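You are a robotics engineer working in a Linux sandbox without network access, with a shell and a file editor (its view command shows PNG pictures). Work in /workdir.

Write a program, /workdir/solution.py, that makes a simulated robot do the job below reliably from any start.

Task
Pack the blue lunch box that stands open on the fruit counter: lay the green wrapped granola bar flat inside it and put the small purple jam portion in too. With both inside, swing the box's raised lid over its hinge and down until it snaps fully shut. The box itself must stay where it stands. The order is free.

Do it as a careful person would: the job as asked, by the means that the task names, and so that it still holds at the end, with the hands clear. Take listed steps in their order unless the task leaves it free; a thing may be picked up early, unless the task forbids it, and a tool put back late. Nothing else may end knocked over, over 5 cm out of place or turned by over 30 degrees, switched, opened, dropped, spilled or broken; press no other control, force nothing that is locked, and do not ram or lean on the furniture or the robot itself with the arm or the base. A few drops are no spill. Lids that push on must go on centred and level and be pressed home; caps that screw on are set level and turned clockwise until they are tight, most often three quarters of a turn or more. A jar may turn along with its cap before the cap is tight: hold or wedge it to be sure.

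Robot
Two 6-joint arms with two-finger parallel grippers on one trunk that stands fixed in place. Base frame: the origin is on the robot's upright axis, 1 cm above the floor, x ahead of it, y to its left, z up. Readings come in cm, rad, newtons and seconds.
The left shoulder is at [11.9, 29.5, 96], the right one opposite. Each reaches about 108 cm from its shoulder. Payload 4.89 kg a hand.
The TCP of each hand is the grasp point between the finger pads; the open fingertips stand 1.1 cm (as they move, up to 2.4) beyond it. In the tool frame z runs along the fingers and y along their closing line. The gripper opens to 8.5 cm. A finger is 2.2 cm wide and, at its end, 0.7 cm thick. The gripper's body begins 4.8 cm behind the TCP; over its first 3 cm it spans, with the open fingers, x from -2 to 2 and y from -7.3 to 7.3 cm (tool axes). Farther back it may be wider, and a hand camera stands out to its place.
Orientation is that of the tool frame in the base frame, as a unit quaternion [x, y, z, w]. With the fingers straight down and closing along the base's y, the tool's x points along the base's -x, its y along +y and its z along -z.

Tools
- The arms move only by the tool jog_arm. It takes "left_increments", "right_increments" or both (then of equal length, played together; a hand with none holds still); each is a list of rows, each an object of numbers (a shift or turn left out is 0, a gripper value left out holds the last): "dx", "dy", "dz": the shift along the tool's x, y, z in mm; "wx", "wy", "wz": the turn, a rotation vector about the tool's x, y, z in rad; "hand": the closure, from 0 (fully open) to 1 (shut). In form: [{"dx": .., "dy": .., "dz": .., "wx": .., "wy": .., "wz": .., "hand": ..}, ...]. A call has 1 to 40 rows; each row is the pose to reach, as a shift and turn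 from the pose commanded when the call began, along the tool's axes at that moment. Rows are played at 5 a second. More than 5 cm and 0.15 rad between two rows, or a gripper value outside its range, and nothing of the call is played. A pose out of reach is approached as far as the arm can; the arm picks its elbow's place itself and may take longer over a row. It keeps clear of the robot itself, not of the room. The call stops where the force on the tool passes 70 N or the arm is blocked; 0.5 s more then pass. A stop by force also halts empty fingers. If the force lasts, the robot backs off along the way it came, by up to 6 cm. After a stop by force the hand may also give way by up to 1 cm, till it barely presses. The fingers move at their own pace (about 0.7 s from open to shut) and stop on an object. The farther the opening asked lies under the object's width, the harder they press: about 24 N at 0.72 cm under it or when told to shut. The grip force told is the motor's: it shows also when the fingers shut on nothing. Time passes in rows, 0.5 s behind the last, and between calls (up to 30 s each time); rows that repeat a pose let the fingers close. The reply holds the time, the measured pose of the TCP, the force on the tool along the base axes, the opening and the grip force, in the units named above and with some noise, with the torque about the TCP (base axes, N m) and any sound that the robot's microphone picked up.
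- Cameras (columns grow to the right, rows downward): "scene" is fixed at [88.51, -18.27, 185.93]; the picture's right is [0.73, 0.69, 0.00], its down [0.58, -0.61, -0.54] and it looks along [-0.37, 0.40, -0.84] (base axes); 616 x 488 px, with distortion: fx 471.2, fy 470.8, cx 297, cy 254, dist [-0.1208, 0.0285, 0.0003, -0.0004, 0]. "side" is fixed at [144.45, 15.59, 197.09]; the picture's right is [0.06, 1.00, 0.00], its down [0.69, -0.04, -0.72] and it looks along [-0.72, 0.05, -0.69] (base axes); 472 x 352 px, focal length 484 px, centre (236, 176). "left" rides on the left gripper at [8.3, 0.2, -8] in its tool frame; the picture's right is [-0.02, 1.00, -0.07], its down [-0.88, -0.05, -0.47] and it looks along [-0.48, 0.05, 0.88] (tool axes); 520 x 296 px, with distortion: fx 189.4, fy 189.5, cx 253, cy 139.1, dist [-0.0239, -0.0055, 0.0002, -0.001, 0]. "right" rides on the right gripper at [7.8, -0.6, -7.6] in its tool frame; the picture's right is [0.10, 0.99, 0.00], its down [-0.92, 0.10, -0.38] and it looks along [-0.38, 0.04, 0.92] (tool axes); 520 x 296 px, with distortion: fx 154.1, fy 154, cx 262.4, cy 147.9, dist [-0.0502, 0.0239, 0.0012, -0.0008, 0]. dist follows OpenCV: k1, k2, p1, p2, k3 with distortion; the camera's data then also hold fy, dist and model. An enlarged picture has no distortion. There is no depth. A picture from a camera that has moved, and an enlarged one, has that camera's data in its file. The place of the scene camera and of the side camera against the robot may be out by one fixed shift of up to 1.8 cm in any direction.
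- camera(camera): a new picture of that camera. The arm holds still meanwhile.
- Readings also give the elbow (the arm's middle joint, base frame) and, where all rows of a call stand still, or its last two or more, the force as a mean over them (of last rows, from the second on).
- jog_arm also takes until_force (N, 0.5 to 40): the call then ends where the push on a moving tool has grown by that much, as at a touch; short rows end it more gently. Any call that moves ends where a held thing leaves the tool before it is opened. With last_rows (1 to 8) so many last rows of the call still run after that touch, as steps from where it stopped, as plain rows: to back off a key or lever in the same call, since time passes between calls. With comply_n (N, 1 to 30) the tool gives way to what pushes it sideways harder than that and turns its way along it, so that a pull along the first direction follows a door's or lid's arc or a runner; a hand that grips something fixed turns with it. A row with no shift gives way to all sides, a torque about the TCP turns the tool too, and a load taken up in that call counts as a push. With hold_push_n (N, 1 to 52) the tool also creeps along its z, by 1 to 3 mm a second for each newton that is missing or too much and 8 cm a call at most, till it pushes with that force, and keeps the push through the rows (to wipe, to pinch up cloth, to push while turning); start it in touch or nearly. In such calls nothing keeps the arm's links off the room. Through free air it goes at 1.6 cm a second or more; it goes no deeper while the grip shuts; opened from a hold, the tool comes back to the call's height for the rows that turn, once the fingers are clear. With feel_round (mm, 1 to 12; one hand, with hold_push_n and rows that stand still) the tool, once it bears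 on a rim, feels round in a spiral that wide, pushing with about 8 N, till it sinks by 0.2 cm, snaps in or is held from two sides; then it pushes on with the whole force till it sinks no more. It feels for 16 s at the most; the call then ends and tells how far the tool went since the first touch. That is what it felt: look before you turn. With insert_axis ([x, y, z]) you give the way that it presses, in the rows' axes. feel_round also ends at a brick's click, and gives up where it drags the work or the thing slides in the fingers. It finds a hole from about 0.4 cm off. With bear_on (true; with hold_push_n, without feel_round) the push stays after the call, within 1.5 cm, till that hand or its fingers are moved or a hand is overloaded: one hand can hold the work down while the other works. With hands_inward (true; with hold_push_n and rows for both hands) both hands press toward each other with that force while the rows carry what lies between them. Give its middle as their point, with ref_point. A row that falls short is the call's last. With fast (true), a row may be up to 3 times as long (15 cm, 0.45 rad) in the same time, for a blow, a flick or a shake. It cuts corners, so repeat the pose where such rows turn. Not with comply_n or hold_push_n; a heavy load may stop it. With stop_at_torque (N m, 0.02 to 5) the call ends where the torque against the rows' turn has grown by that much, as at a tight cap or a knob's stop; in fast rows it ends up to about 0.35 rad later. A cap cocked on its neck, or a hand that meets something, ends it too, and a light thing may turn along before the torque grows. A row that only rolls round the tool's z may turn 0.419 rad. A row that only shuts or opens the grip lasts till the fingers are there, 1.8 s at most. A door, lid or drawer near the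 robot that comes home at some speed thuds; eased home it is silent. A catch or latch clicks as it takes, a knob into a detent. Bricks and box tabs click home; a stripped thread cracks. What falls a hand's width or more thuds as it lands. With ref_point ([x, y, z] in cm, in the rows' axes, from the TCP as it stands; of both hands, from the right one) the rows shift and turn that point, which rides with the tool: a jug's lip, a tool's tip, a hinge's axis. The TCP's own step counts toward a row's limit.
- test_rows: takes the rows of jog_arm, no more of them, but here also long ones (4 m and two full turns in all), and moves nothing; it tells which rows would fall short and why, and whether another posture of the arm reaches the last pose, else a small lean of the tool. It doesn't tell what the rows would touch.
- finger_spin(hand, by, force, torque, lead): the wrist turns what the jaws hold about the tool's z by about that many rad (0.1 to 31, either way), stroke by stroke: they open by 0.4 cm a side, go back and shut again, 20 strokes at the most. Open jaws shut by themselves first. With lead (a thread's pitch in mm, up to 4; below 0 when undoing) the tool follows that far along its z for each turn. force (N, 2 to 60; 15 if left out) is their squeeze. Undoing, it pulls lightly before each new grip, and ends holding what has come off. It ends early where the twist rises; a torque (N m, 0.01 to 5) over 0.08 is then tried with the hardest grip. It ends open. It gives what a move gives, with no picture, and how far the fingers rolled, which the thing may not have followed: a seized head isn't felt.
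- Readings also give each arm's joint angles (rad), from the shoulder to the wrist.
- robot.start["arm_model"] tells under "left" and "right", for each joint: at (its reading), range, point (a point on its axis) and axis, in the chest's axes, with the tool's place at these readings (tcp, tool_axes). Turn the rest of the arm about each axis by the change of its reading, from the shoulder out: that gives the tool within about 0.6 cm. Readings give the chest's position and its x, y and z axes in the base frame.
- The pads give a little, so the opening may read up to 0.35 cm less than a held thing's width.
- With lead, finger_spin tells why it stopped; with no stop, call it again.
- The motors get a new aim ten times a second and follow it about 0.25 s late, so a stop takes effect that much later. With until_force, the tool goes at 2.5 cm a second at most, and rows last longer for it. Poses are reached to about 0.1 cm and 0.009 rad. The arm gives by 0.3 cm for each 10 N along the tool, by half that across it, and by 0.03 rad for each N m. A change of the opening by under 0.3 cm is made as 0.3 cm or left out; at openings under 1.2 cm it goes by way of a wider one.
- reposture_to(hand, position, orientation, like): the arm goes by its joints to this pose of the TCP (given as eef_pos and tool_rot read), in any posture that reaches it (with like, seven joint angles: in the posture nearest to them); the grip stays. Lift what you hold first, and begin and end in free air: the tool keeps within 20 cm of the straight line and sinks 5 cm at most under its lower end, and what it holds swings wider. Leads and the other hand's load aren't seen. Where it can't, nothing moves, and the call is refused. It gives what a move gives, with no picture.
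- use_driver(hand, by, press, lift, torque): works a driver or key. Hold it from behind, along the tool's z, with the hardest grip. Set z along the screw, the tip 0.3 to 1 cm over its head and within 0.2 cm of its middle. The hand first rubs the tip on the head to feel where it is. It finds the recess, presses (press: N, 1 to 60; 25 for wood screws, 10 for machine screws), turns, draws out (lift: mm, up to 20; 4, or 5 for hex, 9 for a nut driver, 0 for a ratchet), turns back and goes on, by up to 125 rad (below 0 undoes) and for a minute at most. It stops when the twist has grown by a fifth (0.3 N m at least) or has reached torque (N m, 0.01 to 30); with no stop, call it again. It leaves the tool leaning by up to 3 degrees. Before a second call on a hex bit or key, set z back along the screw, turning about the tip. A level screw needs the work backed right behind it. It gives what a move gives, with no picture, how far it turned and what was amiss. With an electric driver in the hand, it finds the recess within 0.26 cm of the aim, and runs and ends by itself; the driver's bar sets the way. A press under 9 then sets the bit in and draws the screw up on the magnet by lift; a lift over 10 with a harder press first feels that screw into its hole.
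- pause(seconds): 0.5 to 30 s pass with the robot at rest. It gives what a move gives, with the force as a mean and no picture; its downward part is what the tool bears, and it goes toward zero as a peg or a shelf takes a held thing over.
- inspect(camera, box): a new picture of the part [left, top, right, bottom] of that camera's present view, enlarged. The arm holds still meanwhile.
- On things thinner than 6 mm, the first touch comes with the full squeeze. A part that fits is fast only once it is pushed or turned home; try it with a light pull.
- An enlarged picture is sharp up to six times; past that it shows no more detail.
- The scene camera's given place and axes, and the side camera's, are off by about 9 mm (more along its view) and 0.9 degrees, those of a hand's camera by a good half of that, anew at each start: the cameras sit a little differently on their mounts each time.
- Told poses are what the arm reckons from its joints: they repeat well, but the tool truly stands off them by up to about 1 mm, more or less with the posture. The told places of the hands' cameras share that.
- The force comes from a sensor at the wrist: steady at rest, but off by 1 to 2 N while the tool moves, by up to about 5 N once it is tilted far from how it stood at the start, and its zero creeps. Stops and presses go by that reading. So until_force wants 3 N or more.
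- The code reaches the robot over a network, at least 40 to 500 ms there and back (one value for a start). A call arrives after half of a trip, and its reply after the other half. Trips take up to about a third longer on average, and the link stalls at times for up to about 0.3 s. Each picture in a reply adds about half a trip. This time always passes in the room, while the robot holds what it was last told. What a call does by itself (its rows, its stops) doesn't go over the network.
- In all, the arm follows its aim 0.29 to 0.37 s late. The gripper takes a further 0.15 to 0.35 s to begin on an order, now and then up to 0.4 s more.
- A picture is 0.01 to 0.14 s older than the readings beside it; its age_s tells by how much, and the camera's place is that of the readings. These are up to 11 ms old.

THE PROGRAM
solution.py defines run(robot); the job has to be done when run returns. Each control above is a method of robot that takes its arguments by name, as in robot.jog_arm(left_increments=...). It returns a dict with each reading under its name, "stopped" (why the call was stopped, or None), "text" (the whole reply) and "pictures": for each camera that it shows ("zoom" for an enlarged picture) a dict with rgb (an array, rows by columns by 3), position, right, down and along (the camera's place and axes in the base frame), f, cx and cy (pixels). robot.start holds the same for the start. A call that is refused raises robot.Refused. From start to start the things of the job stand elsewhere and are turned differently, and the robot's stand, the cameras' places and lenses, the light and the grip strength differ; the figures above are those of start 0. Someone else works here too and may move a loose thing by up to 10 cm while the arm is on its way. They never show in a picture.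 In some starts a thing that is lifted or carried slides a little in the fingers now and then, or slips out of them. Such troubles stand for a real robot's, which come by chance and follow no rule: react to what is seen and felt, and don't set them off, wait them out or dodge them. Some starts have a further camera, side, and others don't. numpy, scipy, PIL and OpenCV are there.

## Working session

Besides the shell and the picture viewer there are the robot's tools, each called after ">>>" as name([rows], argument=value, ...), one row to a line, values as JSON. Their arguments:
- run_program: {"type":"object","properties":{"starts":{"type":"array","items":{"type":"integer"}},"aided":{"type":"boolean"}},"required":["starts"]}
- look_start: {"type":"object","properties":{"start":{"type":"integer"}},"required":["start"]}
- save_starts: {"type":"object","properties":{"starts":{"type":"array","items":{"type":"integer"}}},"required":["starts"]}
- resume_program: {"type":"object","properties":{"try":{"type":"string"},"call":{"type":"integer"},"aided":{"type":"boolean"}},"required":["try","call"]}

Start 0 reads:
clock: 0.0
left_eef_pos: [28.58, 37.88, 129.49]
left_tool_rot: [-0.001, 1.0, 0.0, 0.0]
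left_contact_force: [0.0, 0.0, 0.0]
left_ft_torque: [0.0, 0.0, 0.0]
left_grip_width: 8.51
left_grasp_force: 0.0
left_joint angles: [-0.443, -0.588, 0.0, 1.552, 0.965, 1.571, -0.442]
left_elbow: [-15.0, 31.31, 131.39]
right_eef_pos: [38.84, -0.62, 121.94]
right_tool_rot: [0.002, 1.0, 0.001, 0.0]
right_contact_force: [0.0, 0.0, 0.0]
right_ft_torque: [0.0, 0.0, 0.0]
right_grip_width: 8.51
right_grasp_force: 0.1
right_joint angles: [0.642, 0.063, 0.0, 1.311, 1.372, 1.569, 0.646]
right_elbow: [7.72, -39.8, 138.4]
chest position: [0.01, 0.01, 96.01]
chest axes: [[1.0, 0.0001, 0.0], [-0.0001, 1.0, 0.0], [0.0, 0.0, 1.0]]
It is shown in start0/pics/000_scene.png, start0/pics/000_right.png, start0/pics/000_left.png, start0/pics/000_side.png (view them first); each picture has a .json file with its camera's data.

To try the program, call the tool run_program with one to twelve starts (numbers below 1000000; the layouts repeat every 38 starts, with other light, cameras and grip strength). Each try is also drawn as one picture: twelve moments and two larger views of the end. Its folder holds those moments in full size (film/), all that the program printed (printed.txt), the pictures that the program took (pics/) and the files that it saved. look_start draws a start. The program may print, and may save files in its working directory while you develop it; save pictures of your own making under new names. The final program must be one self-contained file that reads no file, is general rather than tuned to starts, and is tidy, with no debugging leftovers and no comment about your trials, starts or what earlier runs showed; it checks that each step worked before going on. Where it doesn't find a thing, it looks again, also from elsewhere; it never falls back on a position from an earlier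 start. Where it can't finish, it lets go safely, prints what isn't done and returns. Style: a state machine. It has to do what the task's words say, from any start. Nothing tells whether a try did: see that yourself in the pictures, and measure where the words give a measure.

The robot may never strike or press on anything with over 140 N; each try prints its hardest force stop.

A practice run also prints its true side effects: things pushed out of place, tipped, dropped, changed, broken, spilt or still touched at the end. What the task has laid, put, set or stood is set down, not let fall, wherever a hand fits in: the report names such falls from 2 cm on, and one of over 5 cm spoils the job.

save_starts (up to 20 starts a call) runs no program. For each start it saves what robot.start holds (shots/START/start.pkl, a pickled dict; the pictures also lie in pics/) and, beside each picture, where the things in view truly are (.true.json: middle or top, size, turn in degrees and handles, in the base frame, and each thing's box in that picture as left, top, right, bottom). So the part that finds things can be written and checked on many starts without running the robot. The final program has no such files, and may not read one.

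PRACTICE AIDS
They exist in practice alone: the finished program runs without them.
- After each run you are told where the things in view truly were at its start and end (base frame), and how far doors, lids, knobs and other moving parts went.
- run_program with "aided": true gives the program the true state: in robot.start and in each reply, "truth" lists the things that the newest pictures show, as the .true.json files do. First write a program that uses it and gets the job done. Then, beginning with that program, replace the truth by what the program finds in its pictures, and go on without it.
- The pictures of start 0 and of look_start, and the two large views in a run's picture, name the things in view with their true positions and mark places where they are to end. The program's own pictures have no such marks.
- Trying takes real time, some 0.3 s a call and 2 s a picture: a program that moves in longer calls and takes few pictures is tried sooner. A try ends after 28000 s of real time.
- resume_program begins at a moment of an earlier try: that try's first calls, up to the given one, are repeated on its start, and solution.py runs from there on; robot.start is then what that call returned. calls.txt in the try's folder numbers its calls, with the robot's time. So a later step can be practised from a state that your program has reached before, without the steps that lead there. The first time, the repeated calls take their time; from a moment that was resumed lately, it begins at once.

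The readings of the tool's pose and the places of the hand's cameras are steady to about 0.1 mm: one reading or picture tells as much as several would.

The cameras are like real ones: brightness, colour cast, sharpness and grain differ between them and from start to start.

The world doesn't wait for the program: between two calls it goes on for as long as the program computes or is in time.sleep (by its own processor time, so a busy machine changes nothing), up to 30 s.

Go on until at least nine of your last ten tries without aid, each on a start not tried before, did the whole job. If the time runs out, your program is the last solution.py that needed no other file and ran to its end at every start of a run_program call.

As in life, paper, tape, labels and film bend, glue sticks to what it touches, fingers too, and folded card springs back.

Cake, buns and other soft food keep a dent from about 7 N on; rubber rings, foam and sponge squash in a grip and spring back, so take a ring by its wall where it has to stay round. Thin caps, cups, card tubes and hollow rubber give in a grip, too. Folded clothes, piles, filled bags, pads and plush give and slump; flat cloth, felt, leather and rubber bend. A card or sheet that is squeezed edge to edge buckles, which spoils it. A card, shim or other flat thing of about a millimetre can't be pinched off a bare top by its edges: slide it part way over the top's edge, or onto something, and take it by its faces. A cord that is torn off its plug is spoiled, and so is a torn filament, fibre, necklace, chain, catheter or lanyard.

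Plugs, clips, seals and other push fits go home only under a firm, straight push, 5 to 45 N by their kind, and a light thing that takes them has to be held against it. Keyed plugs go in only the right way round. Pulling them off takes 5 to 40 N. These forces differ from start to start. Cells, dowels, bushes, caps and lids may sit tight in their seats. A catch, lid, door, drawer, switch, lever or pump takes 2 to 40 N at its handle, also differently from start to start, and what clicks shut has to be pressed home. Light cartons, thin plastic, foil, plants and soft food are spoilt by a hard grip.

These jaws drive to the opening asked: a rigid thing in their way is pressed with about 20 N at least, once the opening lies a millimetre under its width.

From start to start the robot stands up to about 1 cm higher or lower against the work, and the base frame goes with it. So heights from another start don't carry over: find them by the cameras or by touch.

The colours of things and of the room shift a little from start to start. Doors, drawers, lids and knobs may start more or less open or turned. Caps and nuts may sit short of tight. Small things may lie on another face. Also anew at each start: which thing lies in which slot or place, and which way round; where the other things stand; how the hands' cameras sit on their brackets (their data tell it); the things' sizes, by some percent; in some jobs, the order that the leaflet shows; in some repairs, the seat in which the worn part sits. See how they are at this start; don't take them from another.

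```bash
cd /workdir && ls -laR . | head -50 && for f in start0/pics/*.json; do echo $f; cat $f; echo; done; nproc; python3 -c "import cv2, scipy, numpy; print(cv2.__version__, scipy.__version__, numpy.__version__)"
```

```text
.:
total 16
drwxr-xr-x  4 agent agent 4096 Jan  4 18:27 .
drwxr-xr-x 22 root  root  4096 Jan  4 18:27 ..
drwxr-xr-x  2 agent agent 4096 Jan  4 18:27 pics
drwxr-xr-x  3 agent agent 4096 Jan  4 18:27 start0

./pics:
total 8
drwxr-xr-x 2 agent agent 4096 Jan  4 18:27 .
drwxr-xr-x 4 agent agent 4096 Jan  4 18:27 ..

./start0:
total 12
drwxr-xr-x 3 agent agent 4096 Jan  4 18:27 .
drwxr-xr-x 4 agent agent 4096 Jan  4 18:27 ..
drwxr-xr-x 2 agent agent 4096 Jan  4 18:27 pics

./start0/pics:
total 1208
drwxr-xr-x 2 agent agent   4096 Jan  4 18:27 .
drwxr-xr-x 3 agent agent   4096 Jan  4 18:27 ..
-rw-r--r-- 1 agent agent    274 Jan  1  1970 000_left.json
-rw-r--r-- 1 agent agent 253066 Jan  1  1970 000_left.png
-rw-r--r-- 1 agent agent    273 Jan  1  1970 000_right.json
-rw-r--r-- 1 agent agent 245180 Jan  1  1970 000_right.png
-rw-r--r-- 1 agent agent    273 Jan  1  1970 000_scene.json
-rw-r--r-- 1 agent agent 445652 Jan  1  1970 000_scene.png
-rw-r--r-- 1 agent agent    195 Jan  1  1970 000_side.json
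-rw-r--r-- 1 agent agent 264453 Jan  1  1970 000_side.png
start0/pics/000_left.json
{"position": [20.25, 38.09, 137.58], "right": [0.0154, 0.9975, 0.0693], "down": [0.8791, -0.0466, 0.4743], "along": [0.4763, 0.0536, -0.8776], "f": 189.4, "cx": 253.0, "cy": 139.1, "fy": 189.5, "dist": [-0.0239, -0.0055, 0.0002, -0.001, 0], "model": "radial", "age_s": 0.04}
start0/pics/000_right.json
{"position": [31.09, -1.18, 129.59], "right": [-0.0997, 0.995, 0.0045], "down": [0.9197, 0.0905, 0.382], "along": [0.3797, 0.0421, -0.9241], "f": 154.1, "cx": 262.4, "cy": 147.9, "fy": 154.0, "dist": [-0.0502, 0.0239, 0.0012, -0.0008, 0], "model": "radial", "age_s": 0.021}
start0/pics/000_scene.json
{"position": [88.51, -18.27, 185.93], "right": [0.7273, 0.6863, 0.0], "down": [0.5757, -0.6101, -0.5443], "along": [-0.3736, 0.3959, -0.8389], "f": 471.2, "cx": 297.0, "cy": 254.0, "fy": 470.8, "dist": [-0.1208, 0.0285, 0.0003, -0.0004, 0], "model": "radial", "age_s": 0.1}
start0/pics/000_side.json
{"position": [144.45, 15.59, 197.09], "right": [0.0623, 0.9981, 0.0], "down": [0.6895, -0.0431, -0.723], "along": [-0.7216, 0.0451, -0.6908], "f": 483.6, "cx": 236.0, "cy": 176.0, "age_s": 0.094}
2
4.12.0 1.16.1 2.3.5
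```

View /workdir/start0/pics/000_scene.png

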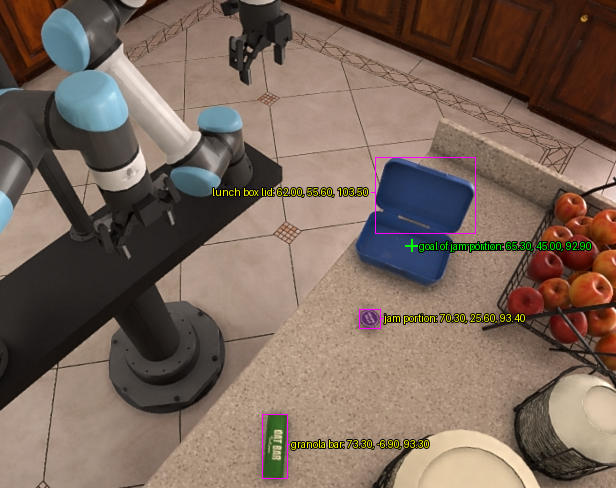

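View /workdir/start0/pics/000_right.png

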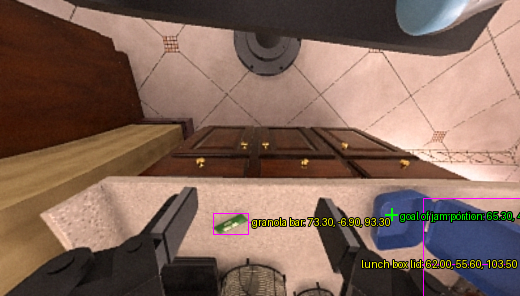

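View /workdir/start0/pics/000_left.png

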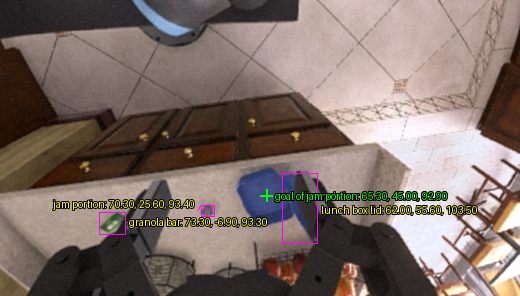

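View /workdir/start0/pics/000_side.png

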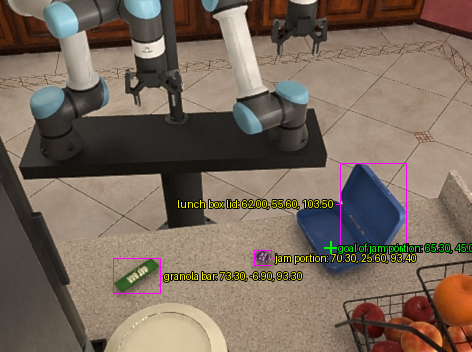

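>>> save_starts(starts=[0,1,2,3,4,5,6,7,8,9,10,11,12,13,14,15,16,17,18,19])

```text
shots/0: start.pkl, pics/000_scene.true.json, pics/000_right.true.json, pics/000_left.true.json, pics/000_side.true.json
shots/1: start.pkl, pics/000_scene.true.json, pics/000_right.true.json, pics/000_left.true.json, pics/000_side.true.json
shots/2: start.pkl, pics/000_scene.true.json, pics/000_right.true.json, pics/000_left.true.json, pics/000_side.true.json
shots/3: start.pkl, pics/000_scene.true.json, pics/000_right.true.json, pics/000_left.true.json, pics/000_side.true.json
shots/4: start.pkl, pics/000_scene.true.json, pics/000_right.true.json, pics/000_left.true.json, pics/000_side.true.json
shots/5: start.pkl, pics/000_scene.true.json, pics/000_right.true.json, pics/000_left.true.json, pics/000_side.true.json
shots/6: start.pkl, pics/000_scene.true.json, pics/000_right.true.json, pics/000_left.true.json, pics/000_side.true.json
shots/7: start.pkl, pics/000_scene.true.json, pics/000_right.true.json, pics/000_left.true.json, pics/000_side.true.json
shots/8: start.pkl, pics/000_scene.true.json, pics/000_right.true.json, pics/000_left.true.json, pics/000_side.true.json
shots/9: start.pkl, pics/000_scene.true.json, pics/000_right.true.json, pics/000_left.true.json, pics/000_side.true.json
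shots/10: start.pkl, pics/000_scene.true.json, pics/000_right.true.json, pics/000_left.true.json, pics/000_side.true.json
shots/11: start.pkl, pics/000_scene.true.json, pics/000_right.true.json, pics/000_left.true.json, pics/000_side.true.json
shots/12: start.pkl, pics/000_scene.true.json, pics/000_right.true.json, pics/000_left.true.json, pics/000_side.true.json
shots/13: start.pkl, pics/000_scene.true.json, pics/000_right.true.json, pics/000_left.true.json, pics/000_side.true.json
shots/14: start.pkl, pics/000_scene.true.json, pics/000_right.true.json, pics/000_left.true.json, pics/000_side.true.json
shots/15: start.pkl, pics/000_scene.true.json, pics/000_right.true.json, pics/000_left.true.json, pics/000_side.true.json
shots/16: start.pkl, pics/000_scene.true.json, pics/000_right.true.json, pics/000_left.true.json, pics/000_side.true.json
shots/17: start.pkl, pics/000_scene.true.json, pics/000_right.true.json, pics/000_left.true.json, pics/000_side.true.json
shots/18: start.pkl, pics/000_scene.true.json, pics/000_right.true.json, pics/000_left.true.json, pics/000_side.true.json
shots/19: start.pkl, pics/000_scene.true.json, pics/000_right.true.json, pics/000_left.true.json, pics/000_side.true.json
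```

```bash
cd /workdir && ls shots/0 shots/0/pics; cat shots/0/pics/000_scene.true.json; echo; cat shots/0/pics/000_left.true.json; python3 -c "
import pickle
d=pickle.load(open('shots/0/start.pkl','rb'))
for k,v in d.items():
    if k=='pictures':
        for c,p in v.items(): print(c,{a:(b if a!='rgb' else b.shape) for a,b in p.items()})
    else: print(k,':',v)
"
```

```text
shots/0:
pics
start.pkl

shots/0/pics:
000_left.json
000_left.png
000_left.true.json
000_right.json
000_right.png
000_right.true.json
000_scene.json
000_scene.png
000_scene.true.json
000_side.json
000_side.png
000_side.true.json
{"time_s": 0.0, "things": [{"name": "granola bar", "centre": [73.3, -6.9, 93.3], "size": [11.6, 3.7, 1.6], "yaw": -51.0, "tilt": 0, "foot_top_z": [92.5, 94.1], "box": [262, 414, 287, 478]}, {"name": "lunch box", "top": [65.3, 45.0, 92.9], "size": [18.2, 11.0], "yaw": 17.0}, {"name": "jam portion", "centre": [70.3, 25.6, 93.4], "size": [4.4, 4.4, 1.7], "yaw": -27.0, "tilt": 0, "foot_top_z": [92.5, 94.2], "box": [359, 309, 380, 328]}, {"name": "lunch box lid", "centre": [62.0, 55.6, 103.5], "handles": [[61.9, 55.8, 110.6]], "moves": "turns", "axis": [-0.95, -0.3, 0.0], "pivot": [63.2, 51.7, 97.0], "now": 105.0, "shut_open": [0.0, 105.0], "box": [375, 157, 475, 233]}]}
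{"time_s": 0.0, "things": [{"name": "granola bar", "centre": [73.3, -6.9, 93.3], "size": [11.6, 3.7, 1.6], "yaw": -51.0, "tilt": 0, "foot_top_z": [92.5, 94.1], "box": [99, 212, 125, 234]}, {"name": "lunch box", "top": [65.3, 45.0, 92.9], "size": [18.2, 11.0], "yaw": 17.0}, {"name": "jam portion", "centre": [70.3, 25.6, 93.4], "size": [4.4, 4.4, 1.7], "yaw": -27.0, "tilt": 0, "foot_top_z": [92.5, 94.2], "box": [201, 205, 214, 216]}, {"name": "lunch box lid", "centre": [62.0, 55.6, 103.5], "handles": [[61.9, 55.8, 110.6]], "moves": "turns", "axis": [-0.95, -0.3, 0.0], "pivot": [63.2, 51.7, 97.0], "now": 105.0, "shut_open": [0.0, 105.0], "box": [282, 173, 317, 243]}]}stopped : None
text : clock: 0.0
left_eef_pos: [28.58, 37.88, 129.49]
left_tool_rot: [-0.001, 1.0, 0.0, 0.0]
left_contact_force: [0.0, 0.0, 0.0]
left_ft_torque: [0.0, 0.0, 0.0]
left_grip_width: 8.51
left_grasp_force: 0.0
left_joint angles: [-0.443, -0.588, 0.0, 1.552, 0.965, 1.571, -0.442]
left_elbow: [-15.0, 31.31, 131.39]
right_eef_pos: [38.84, -0.62, 121.94]
right_tool_rot: [0.002, 1.0, 0.001, 0.0]
right_contact_force: [0.0, 0.0, 0.0]
right_ft_torque: [0.0, 0.0, 0.0]
right_grip_width: 8.51
right_grasp_force: 0.1
right_joint angles: [0.642, 0.063, 0.0, 1.311, 1.372, 1.569, 0.646]
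right_elbow: [7.72, -39.8, 138.4]
chest position: [0.01, 0.01, 96.01]
chest axes: [[1.0, 0.0001, 0.0], [-0.0001, 1.0, 0.0], [0.0, 0.0, 1.0]]
clock : 0.0
left_eef_pos : [28.58, 37.88, 129.49]
left_tool_rot : [-0.001, 1.0, 0.0, 0.0]
left_contact_force : [0.0, 0.0, 0.0]
left_ft_torque : [0.0, 0.0, 0.0]
left_grip_width : 8.51
left_grasp_force : 0.0
left_joint angles : [-0.443, -0.588, 0.0, 1.552, 0.965, 1.571, -0.442]
left_elbow : [-15.0, 31.31, 131.39]
right_eef_pos : [38.84, -0.62, 121.94]
right_tool_rot : [0.002, 1.0, 0.001, 0.0]
right_contact_force : [0.0, 0.0, 0.0]
right_ft_torque : [0.0, 0.0, 0.0]
right_grip_width : 8.51
right_grasp_force : 0.1
right_joint angles : [0.642, 0.063, 0.0, 1.311, 1.372, 1.569, 0.646]
right_elbow : [7.72, -39.8, 138.4]
chest position : [0.01, 0.01, 96.01]
chest axes : [[1.0, 0.0001, 0.0], [-0.0001, 1.0, 0.0], [0.0, 0.0, 1.0]]
scene {'position': array([ 88.51, -18.27, 185.93]), 'right': array([0.7273, 0.6863, 0.    ]), 'down': array([ 0.5757, -0.6101, -0.5443]), 'along': array([-0.3736,  0.3959, -0.8389]), 'f': 471.2, 'cx': 297.0, 'cy': 254.0, 'fy': 470.8, 'dist': array([-0.1208,  0.0285,  0.0003, -0.0004,  0.    ]), 'model': 'radial', 'age_s': 0.1, 'rgb': (488, 616, 3)}
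right {'position': array([ 31.09,  -1.18, 129.59]), 'right': array([-0.0997,  0.995 ,  0.0045]), 'down': array([0.9197, 0.0905, 0.382 ]), 'along': array([ 0.3797,  0.0421, -0.9241]), 'f': 154.1, 'cx': 262.4, 'cy': 147.9, 'fy': 154.0, 'dist': array([-0.0502,  0.0239,  0.0012, -0.0008,  0.    ]), 'model': 'radial', 'age_s': 0.021, 'rgb': (296, 520, 3)}
left {'position': array([ 20.25,  38.09, 137.58]), 'right': array([0.0154, 0.9975, 0.0693]), 'down': array([ 0.8791, -0.0466,  0.4743]), 'along': array([ 0.4763,  0.0536, -0.8776]), 'f': 189.4, 'cx': 253.0, 'cy': 139.1, 'fy': 189.5, 'dist': array([-0.0239, -0.0055,  0.0002, -0.001 ,  0.    ]), 'model': 'radial', 'age_s': 0.04, 'rgb': (296, 520, 3)}
side {'position': array([144.45,  15.59, 197.09]), 'right': array([0.0623, 0.9981, 0.    ]), 'down': array([ 0.6895, -0.0431, -0.723 ]), 'along': array([-0.7216,  0.0451, -0.6908]), 'f': 483.6, 'cx': 236.0, 'cy': 176.0, 'age_s': 0.094, 'rgb': (352, 472, 3)}
arm_model : {'left': {'at': [-0.44262, -0.58765, 0.0, 1.5523, 0.96482, 1.57132, -0.4407], 'range': [[-2.96706, 2.96706], [-1.65806, 1.95477], [0.0, 0.0], [0.03491, 2.86234], [-1.15192, 4.76475], [-2.96706, 2.96706], [-3.05433, 3.05433]], 'point': [[6.0, 42.0, 0.0], [11.91, 29.53, 0.0], [11.91, 29.53, 0.0], [-14.99, 31.28, 35.37], [14.12, 45.08, 57.7], [19.56, 33.6, 57.7], [28.6, 37.89, 47.7]], 'axis': [[0.0, 0.0, -1.0], [-0.4283, 0.9036, 0.0], [0.0, 0.0, 0.0], [-0.4283, 0.9036, 0.0], [0.4283, -0.9036, 0.0], [0.9036, 0.4283, 0.0001], [0.0001, -0.0006, 1.0]], 'slides': [False, False, False, False, False, False, False], 'tcp': [28.6, 37.9, 33.5], 'tool_axes': [[-1.0, -0.0019, 0.0001], [-0.0019, 1.0, 0.0006], [-0.0001, 0.0006, -1.0]]}, 'right': {'at': [0.64263, 0.06248, 0.0, 1.30987, 1.3727, 1.5694, 0.64647], 'range': [[-2.96706, 2.96706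], [-1.65806, 1.95477], [0.0, 0.0], [0.03491, 2.86234], [-1.15192, 4.76475], [-2.96706, 2.96706], [-3.05433, 3.05433]], 'point': [[6.0, -42.0, 0.0], [-2.27, -30.95, 0.0], [-2.27, -30.95, 0.0], [7.7, -39.85, 42.42], [38.47, -16.82, 50.15], [30.86, -6.65, 50.15], [38.86, -0.65, 40.15]], 'axis': [[0.0, 0.0, 1.0], [-0.5993, 0.8005, 0.0], [0.0, 0.0, 0.0], [-0.5993, 0.8005, 0.0], [0.5993, -0.8005, 0.0], [-0.8005, -0.5993, -0.0003], [-0.0006, 0.0013, -1.0]], 'slides': [False, False, False, False, False, False, False], 'tcp': [38.85, -0.63, 25.94], 'tool_axes': [[-1.0, 0.0039, 0.0006], [0.0039, 1.0, 0.0013], [-0.0006, 0.0013, -1.0]]}}
```

>>> save_starts(starts=[20,21,22,23,24,25,26,27,28,29,30,31,32,33,34,35,36,37,38,39])

```text
shots/20: start.pkl, pics/000_scene.true.json, pics/000_right.true.json, pics/000_left.true.json, pics/000_side.true.json
shots/21: start.pkl, pics/000_scene.true.json, pics/000_right.true.json, pics/000_left.true.json, pics/000_side.true.json
shots/22: start.pkl, pics/000_scene.true.json, pics/000_right.true.json, pics/000_left.true.json, pics/000_side.true.json
shots/23: start.pkl, pics/000_scene.true.json, pics/000_right.true.json, pics/000_left.true.json, pics/000_side.true.json
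shots/24: start.pkl, pics/000_scene.true.json, pics/000_right.true.json, pics/000_left.true.json, pics/000_side.true.json
shots/25: start.pkl, pics/000_scene.true.json, pics/000_right.true.json, pics/000_left.true.json, pics/000_side.true.json
shots/26: start.pkl, pics/000_scene.true.json, pics/000_right.true.json, pics/000_left.true.json, pics/000_side.true.json
shots/27: start.pkl, pics/000_scene.true.json, pics/000_right.true.json, pics/000_left.true.json, pics/000_side.true.json
shots/28: start.pkl, pics/000_scene.true.json, pics/000_right.true.json, pics/000_left.true.json, pics/000_side.true.json
shots/29: start.pkl, pics/000_scene.true.json, pics/000_right.true.json, pics/000_left.true.json, pics/000_side.true.json
shots/30: start.pkl, pics/000_scene.true.json, pics/000_right.true.json, pics/000_left.true.json, pics/000_side.true.json
shots/31: start.pkl, pics/000_scene.true.json, pics/000_right.true.json, pics/000_left.true.json, pics/000_side.true.json
shots/32: start.pkl, pics/000_scene.true.json, pics/000_right.true.json, pics/000_left.true.json, pics/000_side.true.json
shots/33: start.pkl, pics/000_scene.true.json, pics/000_right.true.json, pics/000_left.true.json, pics/000_side.true.json
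shots/34: start.pkl, pics/000_scene.true.json, pics/000_right.true.json, pics/000_left.true.json, pics/000_side.true.json
shots/35: start.pkl, pics/000_scene.true.json, pics/000_right.true.json, pics/000_left.true.json, pics/000_side.true.json
shots/36: start.pkl, pics/000_scene.true.json, pics/000_right.true.json, pics/000_left.true.json, pics/000_side.true.json
shots/37: start.pkl, pics/000_scene.true.json, pics/000_right.true.json, pics/000_left.true.json, pics/000_side.true.json
shots/38: start.pkl, pics/000_scene.true.json, pics/000_right.true.json, pics/000_left.true.json, pics/000_side.true.json
shots/39: start.pkl, pics/000_scene.true.json, pics/000_right.true.json, pics/000_left.true.json, pics/000_side.true.json
```

```bash
cd /workdir && cat > summ.py <<'E'
import json,pickle,glob,os
for s in sorted(int(x) for x in os.listdir('shots')):
    T={}
    for f in glob.glob(f'shots/{s}/pics/*.true.json'):
        for t in json.load(open(f))['things']: T[t['name']]=t
    d=pickle.load(open(f'shots/{s}/start.pkl','rb'))
    b=T.get('granola bar',{});j=T.get('jam portion',{});x=T.get('lunch box',{});l=T.get('lunch box lid',{})
    print(s,'bar',b.get('centre'),b.get('size'),b.get('yaw'),b.get('tilt'),'| jam',j.get('centre'),j.get('size'),j.get('tilt'),'| box',x.get('top'),x.get('size'),x.get('yaw'),'| lid',l.get('pivot'),l.get('axis'),l.get('now'),l.get('handles'),set(T)-{'granola bar','jam portion','lunch box','lunch box lid'},len(d['pictures']))
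E
python3 summ.py
```

```text
0 bar [73.3, -6.9, 93.3] [11.6, 3.7, 1.6] -51.0 0 | jam [70.3, 25.6, 93.4] [4.4, 4.4, 1.7] 0 | box [65.3, 45.0, 92.9] [18.2, 11.0] 17.0 | lid [63.2, 51.7, 97.0] [-0.95, -0.3, 0.0] 105.0 [[61.9, 55.8, 110.6]] set() 4
1 bar [77.6, 4.6, 95.0] [12.3, 3.9, 1.6] -173.0 0 | jam [71.7, 19.4, 95.0] [4.3, 4.3, 1.6] 0 | box [68.9, 41.7, 94.6] [19.0, 11.5] 150.0 | lid [65.2, 35.4, 98.8] [0.87, -0.5, 0.0] 105.0 [[63.0, 31.5, 113.0]] set() 4
2 bar [84.0, -25.1, 95.2] [13.4, 4.3, 1.6] -86.0 0 | jam [74.3, -9.6, 95.2] [4.1, 4.1, 1.8] 0 | box [69.7, 27.9, 94.7] [18.3, 11.1] 105.0 | lid [62.8, 26.1, 98.8] [0.25, -0.97, 0.0] 105.0 [[58.7, 25.0, 112.5]] set() 4
3 bar [86.6, -42.3, 93.6] [11.7, 3.7, 1.6] -81.0 0 | jam [64.9, -26.9, 93.7] [4.5, 4.5, 1.8] 0 | box [75.2, 13.1, 93.2] [19.1, 11.5] -64.0 | lid [81.8, 16.3, 97.5] [-0.44, 0.9, 0.0] 105.0 [[85.9, 18.3, 111.7]] set() 4
4 bar [83.8, -2.1, 94.4] [13.1, 4.2, 1.7] -88.0 0 | jam [64.4, -22.2, 94.5] [4.1, 4.1, 1.7] 0 | box [80.1, 17.4, 94.0] [19.6, 11.9] 95.0 | lid [72.5, 16.7, 98.4] [0.09, -1.0, 0.0] 105.0 [[67.9, 16.3, 113.0]] set() 4
5 bar [68.1, -12.2, 95.0] [12.6, 4.0, 1.5] 17.0 0 | jam [74.3, 6.7, 95.1] [4.5, 4.5, 1.7] 0 | box [75.2, 25.0, 94.7] [18.3, 11.1] -63.0 | lid [81.5, 28.2, 98.7] [-0.45, 0.89, 0.0] 105.0 [[85.4, 30.1, 112.4]] set() 4
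6 bar [72.6, -12.7, 95.3] [12.0, 3.8, 1.7] 98.0 0 | jam [87.4, 7.4, 95.2] [4.4, 4.4, 1.6] 0 | box [76.0, 22.9, 94.8] [17.0, 10.3] -9.0 | lid [77.1, 29.4, 98.6] [-0.99, 0.16, 0.0] 105.0 [[77.8, 33.4, 111.3]] set() 4
7 bar [74.7, -36.8, 93.7] [12.4, 4.0, 1.5] -128.0 0 | jam [85.0, -6.3, 93.7] [4.7, 4.7, 1.7] 0 | box [76.5, 32.1, 93.3] [18.6, 11.3] -94.0 | lid [83.8, 31.6, 97.5] [0.07, 1.0, 0.0] 105.0 [[88.1, 31.3, 111.4]] set() 4
8 bar [70.3, -12.3, 94.4] [12.5, 4.0, 1.7] -34.0 0 | jam [57.5, -24.5, 94.4] [4.5, 4.5, 1.7] 0 | box [76.1, 12.9, 94.0] [17.1, 10.3] 38.0 | lid [72.0, 18.1, 97.7] [-0.79, -0.62, 0.0] 105.0 [[69.6, 21.2, 110.5]] set() 4
9 bar [69.3, -29.3, 94.9] [12.7, 4.0, 1.6] -118.0 0 | jam [68.9, -1.1, 94.9] [4.3, 4.3, 1.6] 0 | box [80.5, 19.9, 94.5] [18.4, 11.2] 44.0 | lid [75.5, 25.1, 98.6] [-0.72, -0.69, 0.0] 105.0 [[72.5, 28.2, 112.4]] set() 4
10 bar [78.7, -20.7, 93.6] [13.0, 4.2, 1.7] 46.0 0 | jam [74.3, 14.6, 93.5] [4.5, 4.5, 1.7] 0 | box [69.6, 39.7, 93.1] [18.6, 11.3] 68.0 | lid [62.9, 42.4, 97.3] [-0.38, -0.93, 0.0] 105.0 [[58.8, 44.1, 111.2]] set() 4
11 bar [77.6, -30.9, 94.8] [12.8, 4.1, 1.5] -28.0 0 | jam [74.8, -0.8, 94.9] [4.2, 4.2, 1.7] 0 | box None [20.3, 13.3, 4.1] 68.0 | lid [75.4, 25.8, 98.3] [-0.37, -0.93, 0.0] 105.0 [[71.6, 27.3, 111.5]] set() 4
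12 bar [85.2, -42.3, 94.2] [13.3, 4.3, 1.5] -110.0 0 | jam [66.9, -32.2, 94.3] [4.8, 4.8, 1.7] 0 | box [78.3, 20.3, 93.9] [19.0, 11.5] 82.0 | lid [71.0, 21.3, 98.1] [-0.14, -0.99, 0.0] 105.0 [[66.6, 21.9, 112.3]] set() 4
13 bar [71.9, -11.4, 94.8] [11.6, 3.7, 1.7] 171.0 0 | jam [73.3, 15.2, 94.9] [4.1, 4.1, 1.8] 0 | box [79.5, 39.7, 94.4] [18.5, 11.2] 10.0 | lid [78.3, 46.8, 98.5] [-0.99, -0.17, 0.0] 105.0 [[77.6, 51.1, 112.3]] set() 4
14 bar [77.3, -28.0, 94.9] [13.2, 4.2, 1.6] 39.0 0 | jam [65.9, -16.8, 95.0] [4.5, 4.5, 1.8] 0 | box [80.4, 16.1, 94.4] [17.0, 10.3] -12.0 | lid [81.7, 22.5, 98.2] [-0.98, 0.2, 0.0] 105.0 [[82.5, 26.5, 111.0]] set() 4
15 bar [88.8, -22.0, 93.5] [12.3, 3.9, 1.7] 123.0 0 | jam [73.4, -30.7, 93.5] [4.2, 4.2, 1.7] 0 | box [73.3, 21.7, 93.1] [18.5, 11.2] 175.0 | lid [72.7, 14.5, 97.2] [1.0, -0.08, 0.0] 105.0 [[72.3, 10.2, 111.0]] set() 4
16 bar [67.8, -24.2, 94.8] [13.3, 4.2, 1.5] -158.0 0 | jam [82.7, -20.5, 94.9] [4.5, 4.5, 1.7] 0 | box [76.2, 26.3, 94.4] [19.7, 11.9] 44.0 | lid [70.8, 31.8, 98.8] [-0.71, -0.7, 0.0] 105.0 [[67.6, 35.1, 113.5]] set() 4
17 bar [83.7, -14.3, 95.3] [11.8, 3.8, 1.7] 7.0 0 | jam [61.9, 2.9, 95.4] [4.2, 4.2, 1.8] 0 | box None [21.3, 14.0, 4.4] -81.0 | lid [79.5, 37.5, 98.9] [-0.16, 0.99, 0.0] 105.0 [[83.8, 38.2, 112.8]] set() 4
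18 bar [83.7, -41.3, 95.2] [13.4, 4.3, 1.6] -141.0 0 | jam [67.1, 13.3, 95.3] [4.5, 4.5, 1.8] 0 | box None [20.8, 13.7, 4.3] 76.0 | lid [64.4, 34.0, 98.8] [-0.24, -0.97, 0.0] 105.0 [[60.3, 35.0, 112.3]] set() 4
19 bar [72.6, -27.5, 94.3] [12.8, 4.1, 1.7] 121.0 0 | jam [76.1, -9.2, 94.2] [4.4, 4.4, 1.6] 0 | box [81.0, 19.3, 93.9] [18.4, 11.1] 84.0 | lid [73.9, 20.1, 98.0] [-0.11, -0.99, 0.0] 105.0 [[69.6, 20.5, 111.7]] set() 4
20 bar [68.7, -10.9, 93.4] [11.6, 3.7, 1.7] -156.0 0 | jam [66.7, -0.8, 93.5] [4.3, 4.3, 1.8] 0 | box [73.7, 14.7, 93.0] [17.8, 10.8] 0.0 | lid [73.8, 21.6, 96.9] [-1.0, 0.0, 0.0] 105.0 [[73.8, 25.8, 110.3]] set() 4
21 bar [74.2, -13.3, 94.0] [12.7, 4.1, 1.7] 19.0 0 | jam [84.0, -3.8, 93.9] [4.6, 4.6, 1.6] 0 | box [76.6, 12.7, 93.5] [18.0, 10.9] 61.0 | lid [70.5, 16.1, 97.5] [-0.48, -0.88, 0.0] 105.0 [[66.8, 18.1, 111.0]] set() 4
22 bar [71.5, -35.1, 93.7] [12.7, 4.1, 1.6] 120.0 0 | jam [80.8, -10.4, 93.7] [4.2, 4.2, 1.8] 0 | box [71.2, 14.6, 93.2] [17.3, 10.5] 67.0 | lid [65.0, 17.3, 97.1] [-0.39, -0.92, 0.0] 105.0 [[61.2, 18.9, 110.0]] set() 4
23 bar [83.5, -12.8, 94.6] [12.6, 4.0, 1.7] 27.0 0 | jam [64.3, -11.5, 94.7] [4.2, 4.2, 1.8] 0 | box [77.4, 27.5, 94.2] [17.8, 10.8] 172.0 | lid [76.5, 20.6, 98.1] [0.99, -0.13, 0.0] 105.0 [[75.9, 16.5, 111.5]] set() 4
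24 bar [87.2, 3.0, 95.0] [12.2, 3.9, 1.6] 93.0 0 | jam [72.4, -10.4, 95.1] [4.1, 4.1, 1.7] 0 | box [85.0, 44.9, 94.6] [18.5, 11.2] 40.0 | lid [80.4, 50.5, 98.7] [-0.77, -0.64, 0.0] 105.0 [[77.6, 53.8, 112.6]] set() 4
25 bar [73.0, -3.7, 94.5] [11.7, 3.8, 1.7] 175.0 0 | jam [69.1, 8.8, 94.5] [4.6, 4.6, 1.7] 0 | box [71.5, 50.5, 94.0] [19.0, 11.5] 169.0 | lid [70.1, 43.2, 98.2] [0.98, -0.19, 0.0] 105.0 [[69.2, 38.8, 112.4]] set() 4
26 bar [72.5, -28.9, 94.8] [11.6, 3.7, 1.7] 1.0 0 | jam [76.7, -0.9, 94.8] [4.6, 4.6, 1.8] 0 | box [70.1, 18.5, 94.4] [17.6, 10.7] 46.0 | lid [65.1, 23.3, 98.3] [-0.69, -0.72, 0.0] 105.0 [[62.2, 26.1, 111.4]] set() 4
27 bar [64.9, -23.6, 94.8] [12.5, 4.0, 1.5] 157.0 0 | jam [73.3, -18.7, 94.9] [4.1, 4.1, 1.7] 0 | box None [20.8, 13.6, 4.3] 168.0 | lid [71.8, 2.6, 98.5] [0.98, -0.21, 0.0] 105.0 [[70.9, -1.6, 112.0]] set() 4
28 bar [77.3, -26.3, 95.1] [12.4, 4.0, 1.6] 129.0 0 | jam [81.9, -9.6, 95.1] [4.1, 4.1, 1.6] 0 | box [66.9, 12.8, 94.7] [18.9, 11.4] -19.0 | lid [69.3, 19.8, 98.9] [-0.94, 0.33, 0.0] 105.0 [[70.8, 24.0, 113.1]] set() 4
29 bar [76.6, -14.3, 94.9] [12.6, 4.0, 1.6] 162.0 0 | jam [76.5, -5.5, 94.9] [4.5, 4.5, 1.8] 0 | box [80.7, 11.1, 94.4] [19.1, 11.6] 125.0 | lid [74.6, 6.8, 98.7] [0.58, -0.82, 0.0] 105.0 [[71.0, 4.2, 113.0]] set() 4
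30 bar [97.4, 5.2, 94.7] [11.8, 3.8, 1.6] -51.0 0 | jam [88.9, -20.2, 94.7] [4.1, 4.1, 1.6] 0 | box [77.2, 17.0, 94.3] [17.6, 10.6] 66.0 | lid [70.9, 19.8, 98.2] [-0.4, -0.91, 0.0] 105.0 [[67.2, 21.5, 111.3]] set() 4
31 bar [76.6, -10.3, 94.7] [12.0, 3.9, 1.7] 160.0 0 | jam [65.0, -9.4, 94.7] [4.7, 4.7, 1.8] 0 | box None [21.3, 14.0, 4.4] 122.0 | lid [65.0, 5.2, 98.3] [0.53, -0.85, 0.0] 105.0 [[61.3, 2.9, 112.2]] set() 4
32 bar [81.5, 4.4, 94.1] [12.1, 3.9, 1.7] -104.0 0 | jam [67.5, -12.6, 94.1] [4.1, 4.1, 1.7] 0 | box None [20.5, 13.5, 4.2] 63.0 | lid [61.0, 43.4, 97.6] [-0.46, -0.89, 0.0] 105.0 [[57.3, 45.3, 110.9]] set() 4
33 bar [64.0, -28.2, 95.2] [12.2, 3.9, 1.7] -34.0 0 | jam [67.9, -13.7, 95.2] [4.8, 4.8, 1.6] 0 | box [82.6, 15.0, 94.8] [17.1, 10.3] 103.0 | lid [76.2, 13.4, 98.5] [0.23, -0.97, 0.0] 105.0 [[72.3, 12.5, 111.3]] set() 4
34 bar [61.6, -32.7, 94.6] [11.8, 3.8, 1.6] -49.0 0 | jam [83.0, -16.7, 94.7] [4.4, 4.4, 1.8] 0 | box None [19.4, 12.8, 4.0] 14.0 | lid [77.0, 30.4, 98.0] [-0.97, -0.24, 0.0] 105.0 [[76.0, 34.3, 110.6]] set() 4
35 bar [70.6, -35.3, 94.1] [13.1, 4.2, 1.6] -178.0 0 | jam [80.3, 1.3, 94.2] [4.4, 4.4, 1.8] 0 | box [73.6, 20.6, 93.7] [18.9, 11.4] 173.0 | lid [72.7, 13.3, 97.9] [0.99, -0.12, 0.0] 105.0 [[72.1, 8.9, 112.1]] set() 4
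36 bar [63.5, -44.3, 93.7] [13.2, 4.2, 1.7] -166.0 0 | jam [87.0, -15.3, 93.8] [4.5, 4.5, 1.8] 0 | box None [20.8, 13.6, 4.3] -174.0 | lid [67.6, -8.3, 97.2] [0.99, 0.1, 0.0] 105.0 [[68.0, -12.5, 110.8]] set() 4
37 bar [75.1, 28.2, 94.9] [11.8, 3.8, 1.7] 40.0 0 | jam [78.3, 10.4, 94.9] [4.6, 4.6, 1.7] 0 | box [68.1, 50.8, 94.5] [19.4, 11.8] -141.0 | lid [72.9, 45.0, 98.8] [0.78, 0.63, 0.0] 105.0 [[75.8, 41.4, 113.4]] set() 4
38 bar [73.3, -6.9, 93.3] [11.6, 3.7, 1.6] -51.0 0 | jam [70.3, 25.6, 93.4] [4.4, 4.4, 1.7] 0 | box [65.3, 45.0, 92.9] [18.2, 11.0] 17.0 | lid [63.2, 51.7, 97.0] [-0.95, -0.3, 0.0] 105.0 [[61.9, 55.8, 110.6]] set() 4
39 bar [77.6, 4.6, 95.0] [12.3, 3.9, 1.6] -173.0 0 | jam [71.7, 19.4, 95.0] [4.3, 4.3, 1.6] 0 | box [68.9, 41.7, 94.6] [19.0, 11.5] 150.0 | lid [65.2, 35.3, 98.8] [0.87, -0.5, 0.0] 105.0 [[63.0, 31.5, 113.0]] set() 4
```

```bash
cd /workdir && cat shots/11/pics/000_scene.true.json; echo; cat > mont.py <<'E'
import sys,cv2,numpy as np
def mont(files,out,cols,scale=1.0,labels=None):
    ims=[cv2.imread(f) if isinstance(f,str) else f for f in files]
    ims=[cv2.resize(i,None,fx=scale,fy=scale,interpolation=cv2.INTER_AREA if scale<1 else cv2.INTER_CUBIC) for i in ims]
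    h=max(i.shape[0] for i in ims);w=max(i.shape[1] for i in ims)
    rows=(len(ims)+cols-1)//cols
    M=np.zeros((rows*h,cols*w,3),np.uint8)
    for k,i in enumerate(ims):
        r,c=divmod(k,cols);M[r*h:r*h+i.shape[0],c*w:c*w+i.shape[1]]=i
        if labels: cv2.putText(M,str(labels[k]),(c*w+4,r*h+18),0,0.6,(0,255,255),2)
    cv2.imwrite(out,M)
E
mkdir -p v; python3 -c "
from mont import *
for k in range(2):
    ss=list(range(k*20,k*20+20))
    mont([f'shots/{s}/pics/000_scene.png' for s in ss],f'v/scene{k}.png',5,0.62,ss)
"
```

```text
{"time_s": 0.0, "things": [{"name": "granola bar", "centre": [77.6, -30.9, 94.8], "size": [12.8, 4.1, 1.5], "yaw": -28.0, "tilt": 0, "foot_top_z": [94.0, 95.5], "box": [155, 185, 206, 201]}, {"name": "lunch box", "top": [81.8, 23.2, 94.4], "size": [17.6, 10.7], "yaw": 68.0}, {"name": "jam portion", "centre": [74.8, -0.8, 94.9], "size": [4.2, 4.2, 1.7], "yaw": -3.0, "tilt": 0, "foot_top_z": [94.0, 95.7], "box": [241, 261, 259, 277]}, {"name": "lunch box lid", "centre": [71.8, 27.2, 104.6], "handles": [[71.6, 27.3, 111.5]], "moves": "turns", "axis": [-0.37, -0.93, 0.0], "pivot": [75.4, 25.8, 98.3], "now": 105.0, "shut_open": [0.0, 105.0], "box": [306, 282, 366, 407]}, {"name": "lunch box", "centre": [81.8, 23.2, 96.1], "size": [20.3, 13.3, 4.1], "yaw": 68.0, "tilt": 0, "foot_top_z": [94.0, 98.2], "box": [241, 316, 327, 427]}]}
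```

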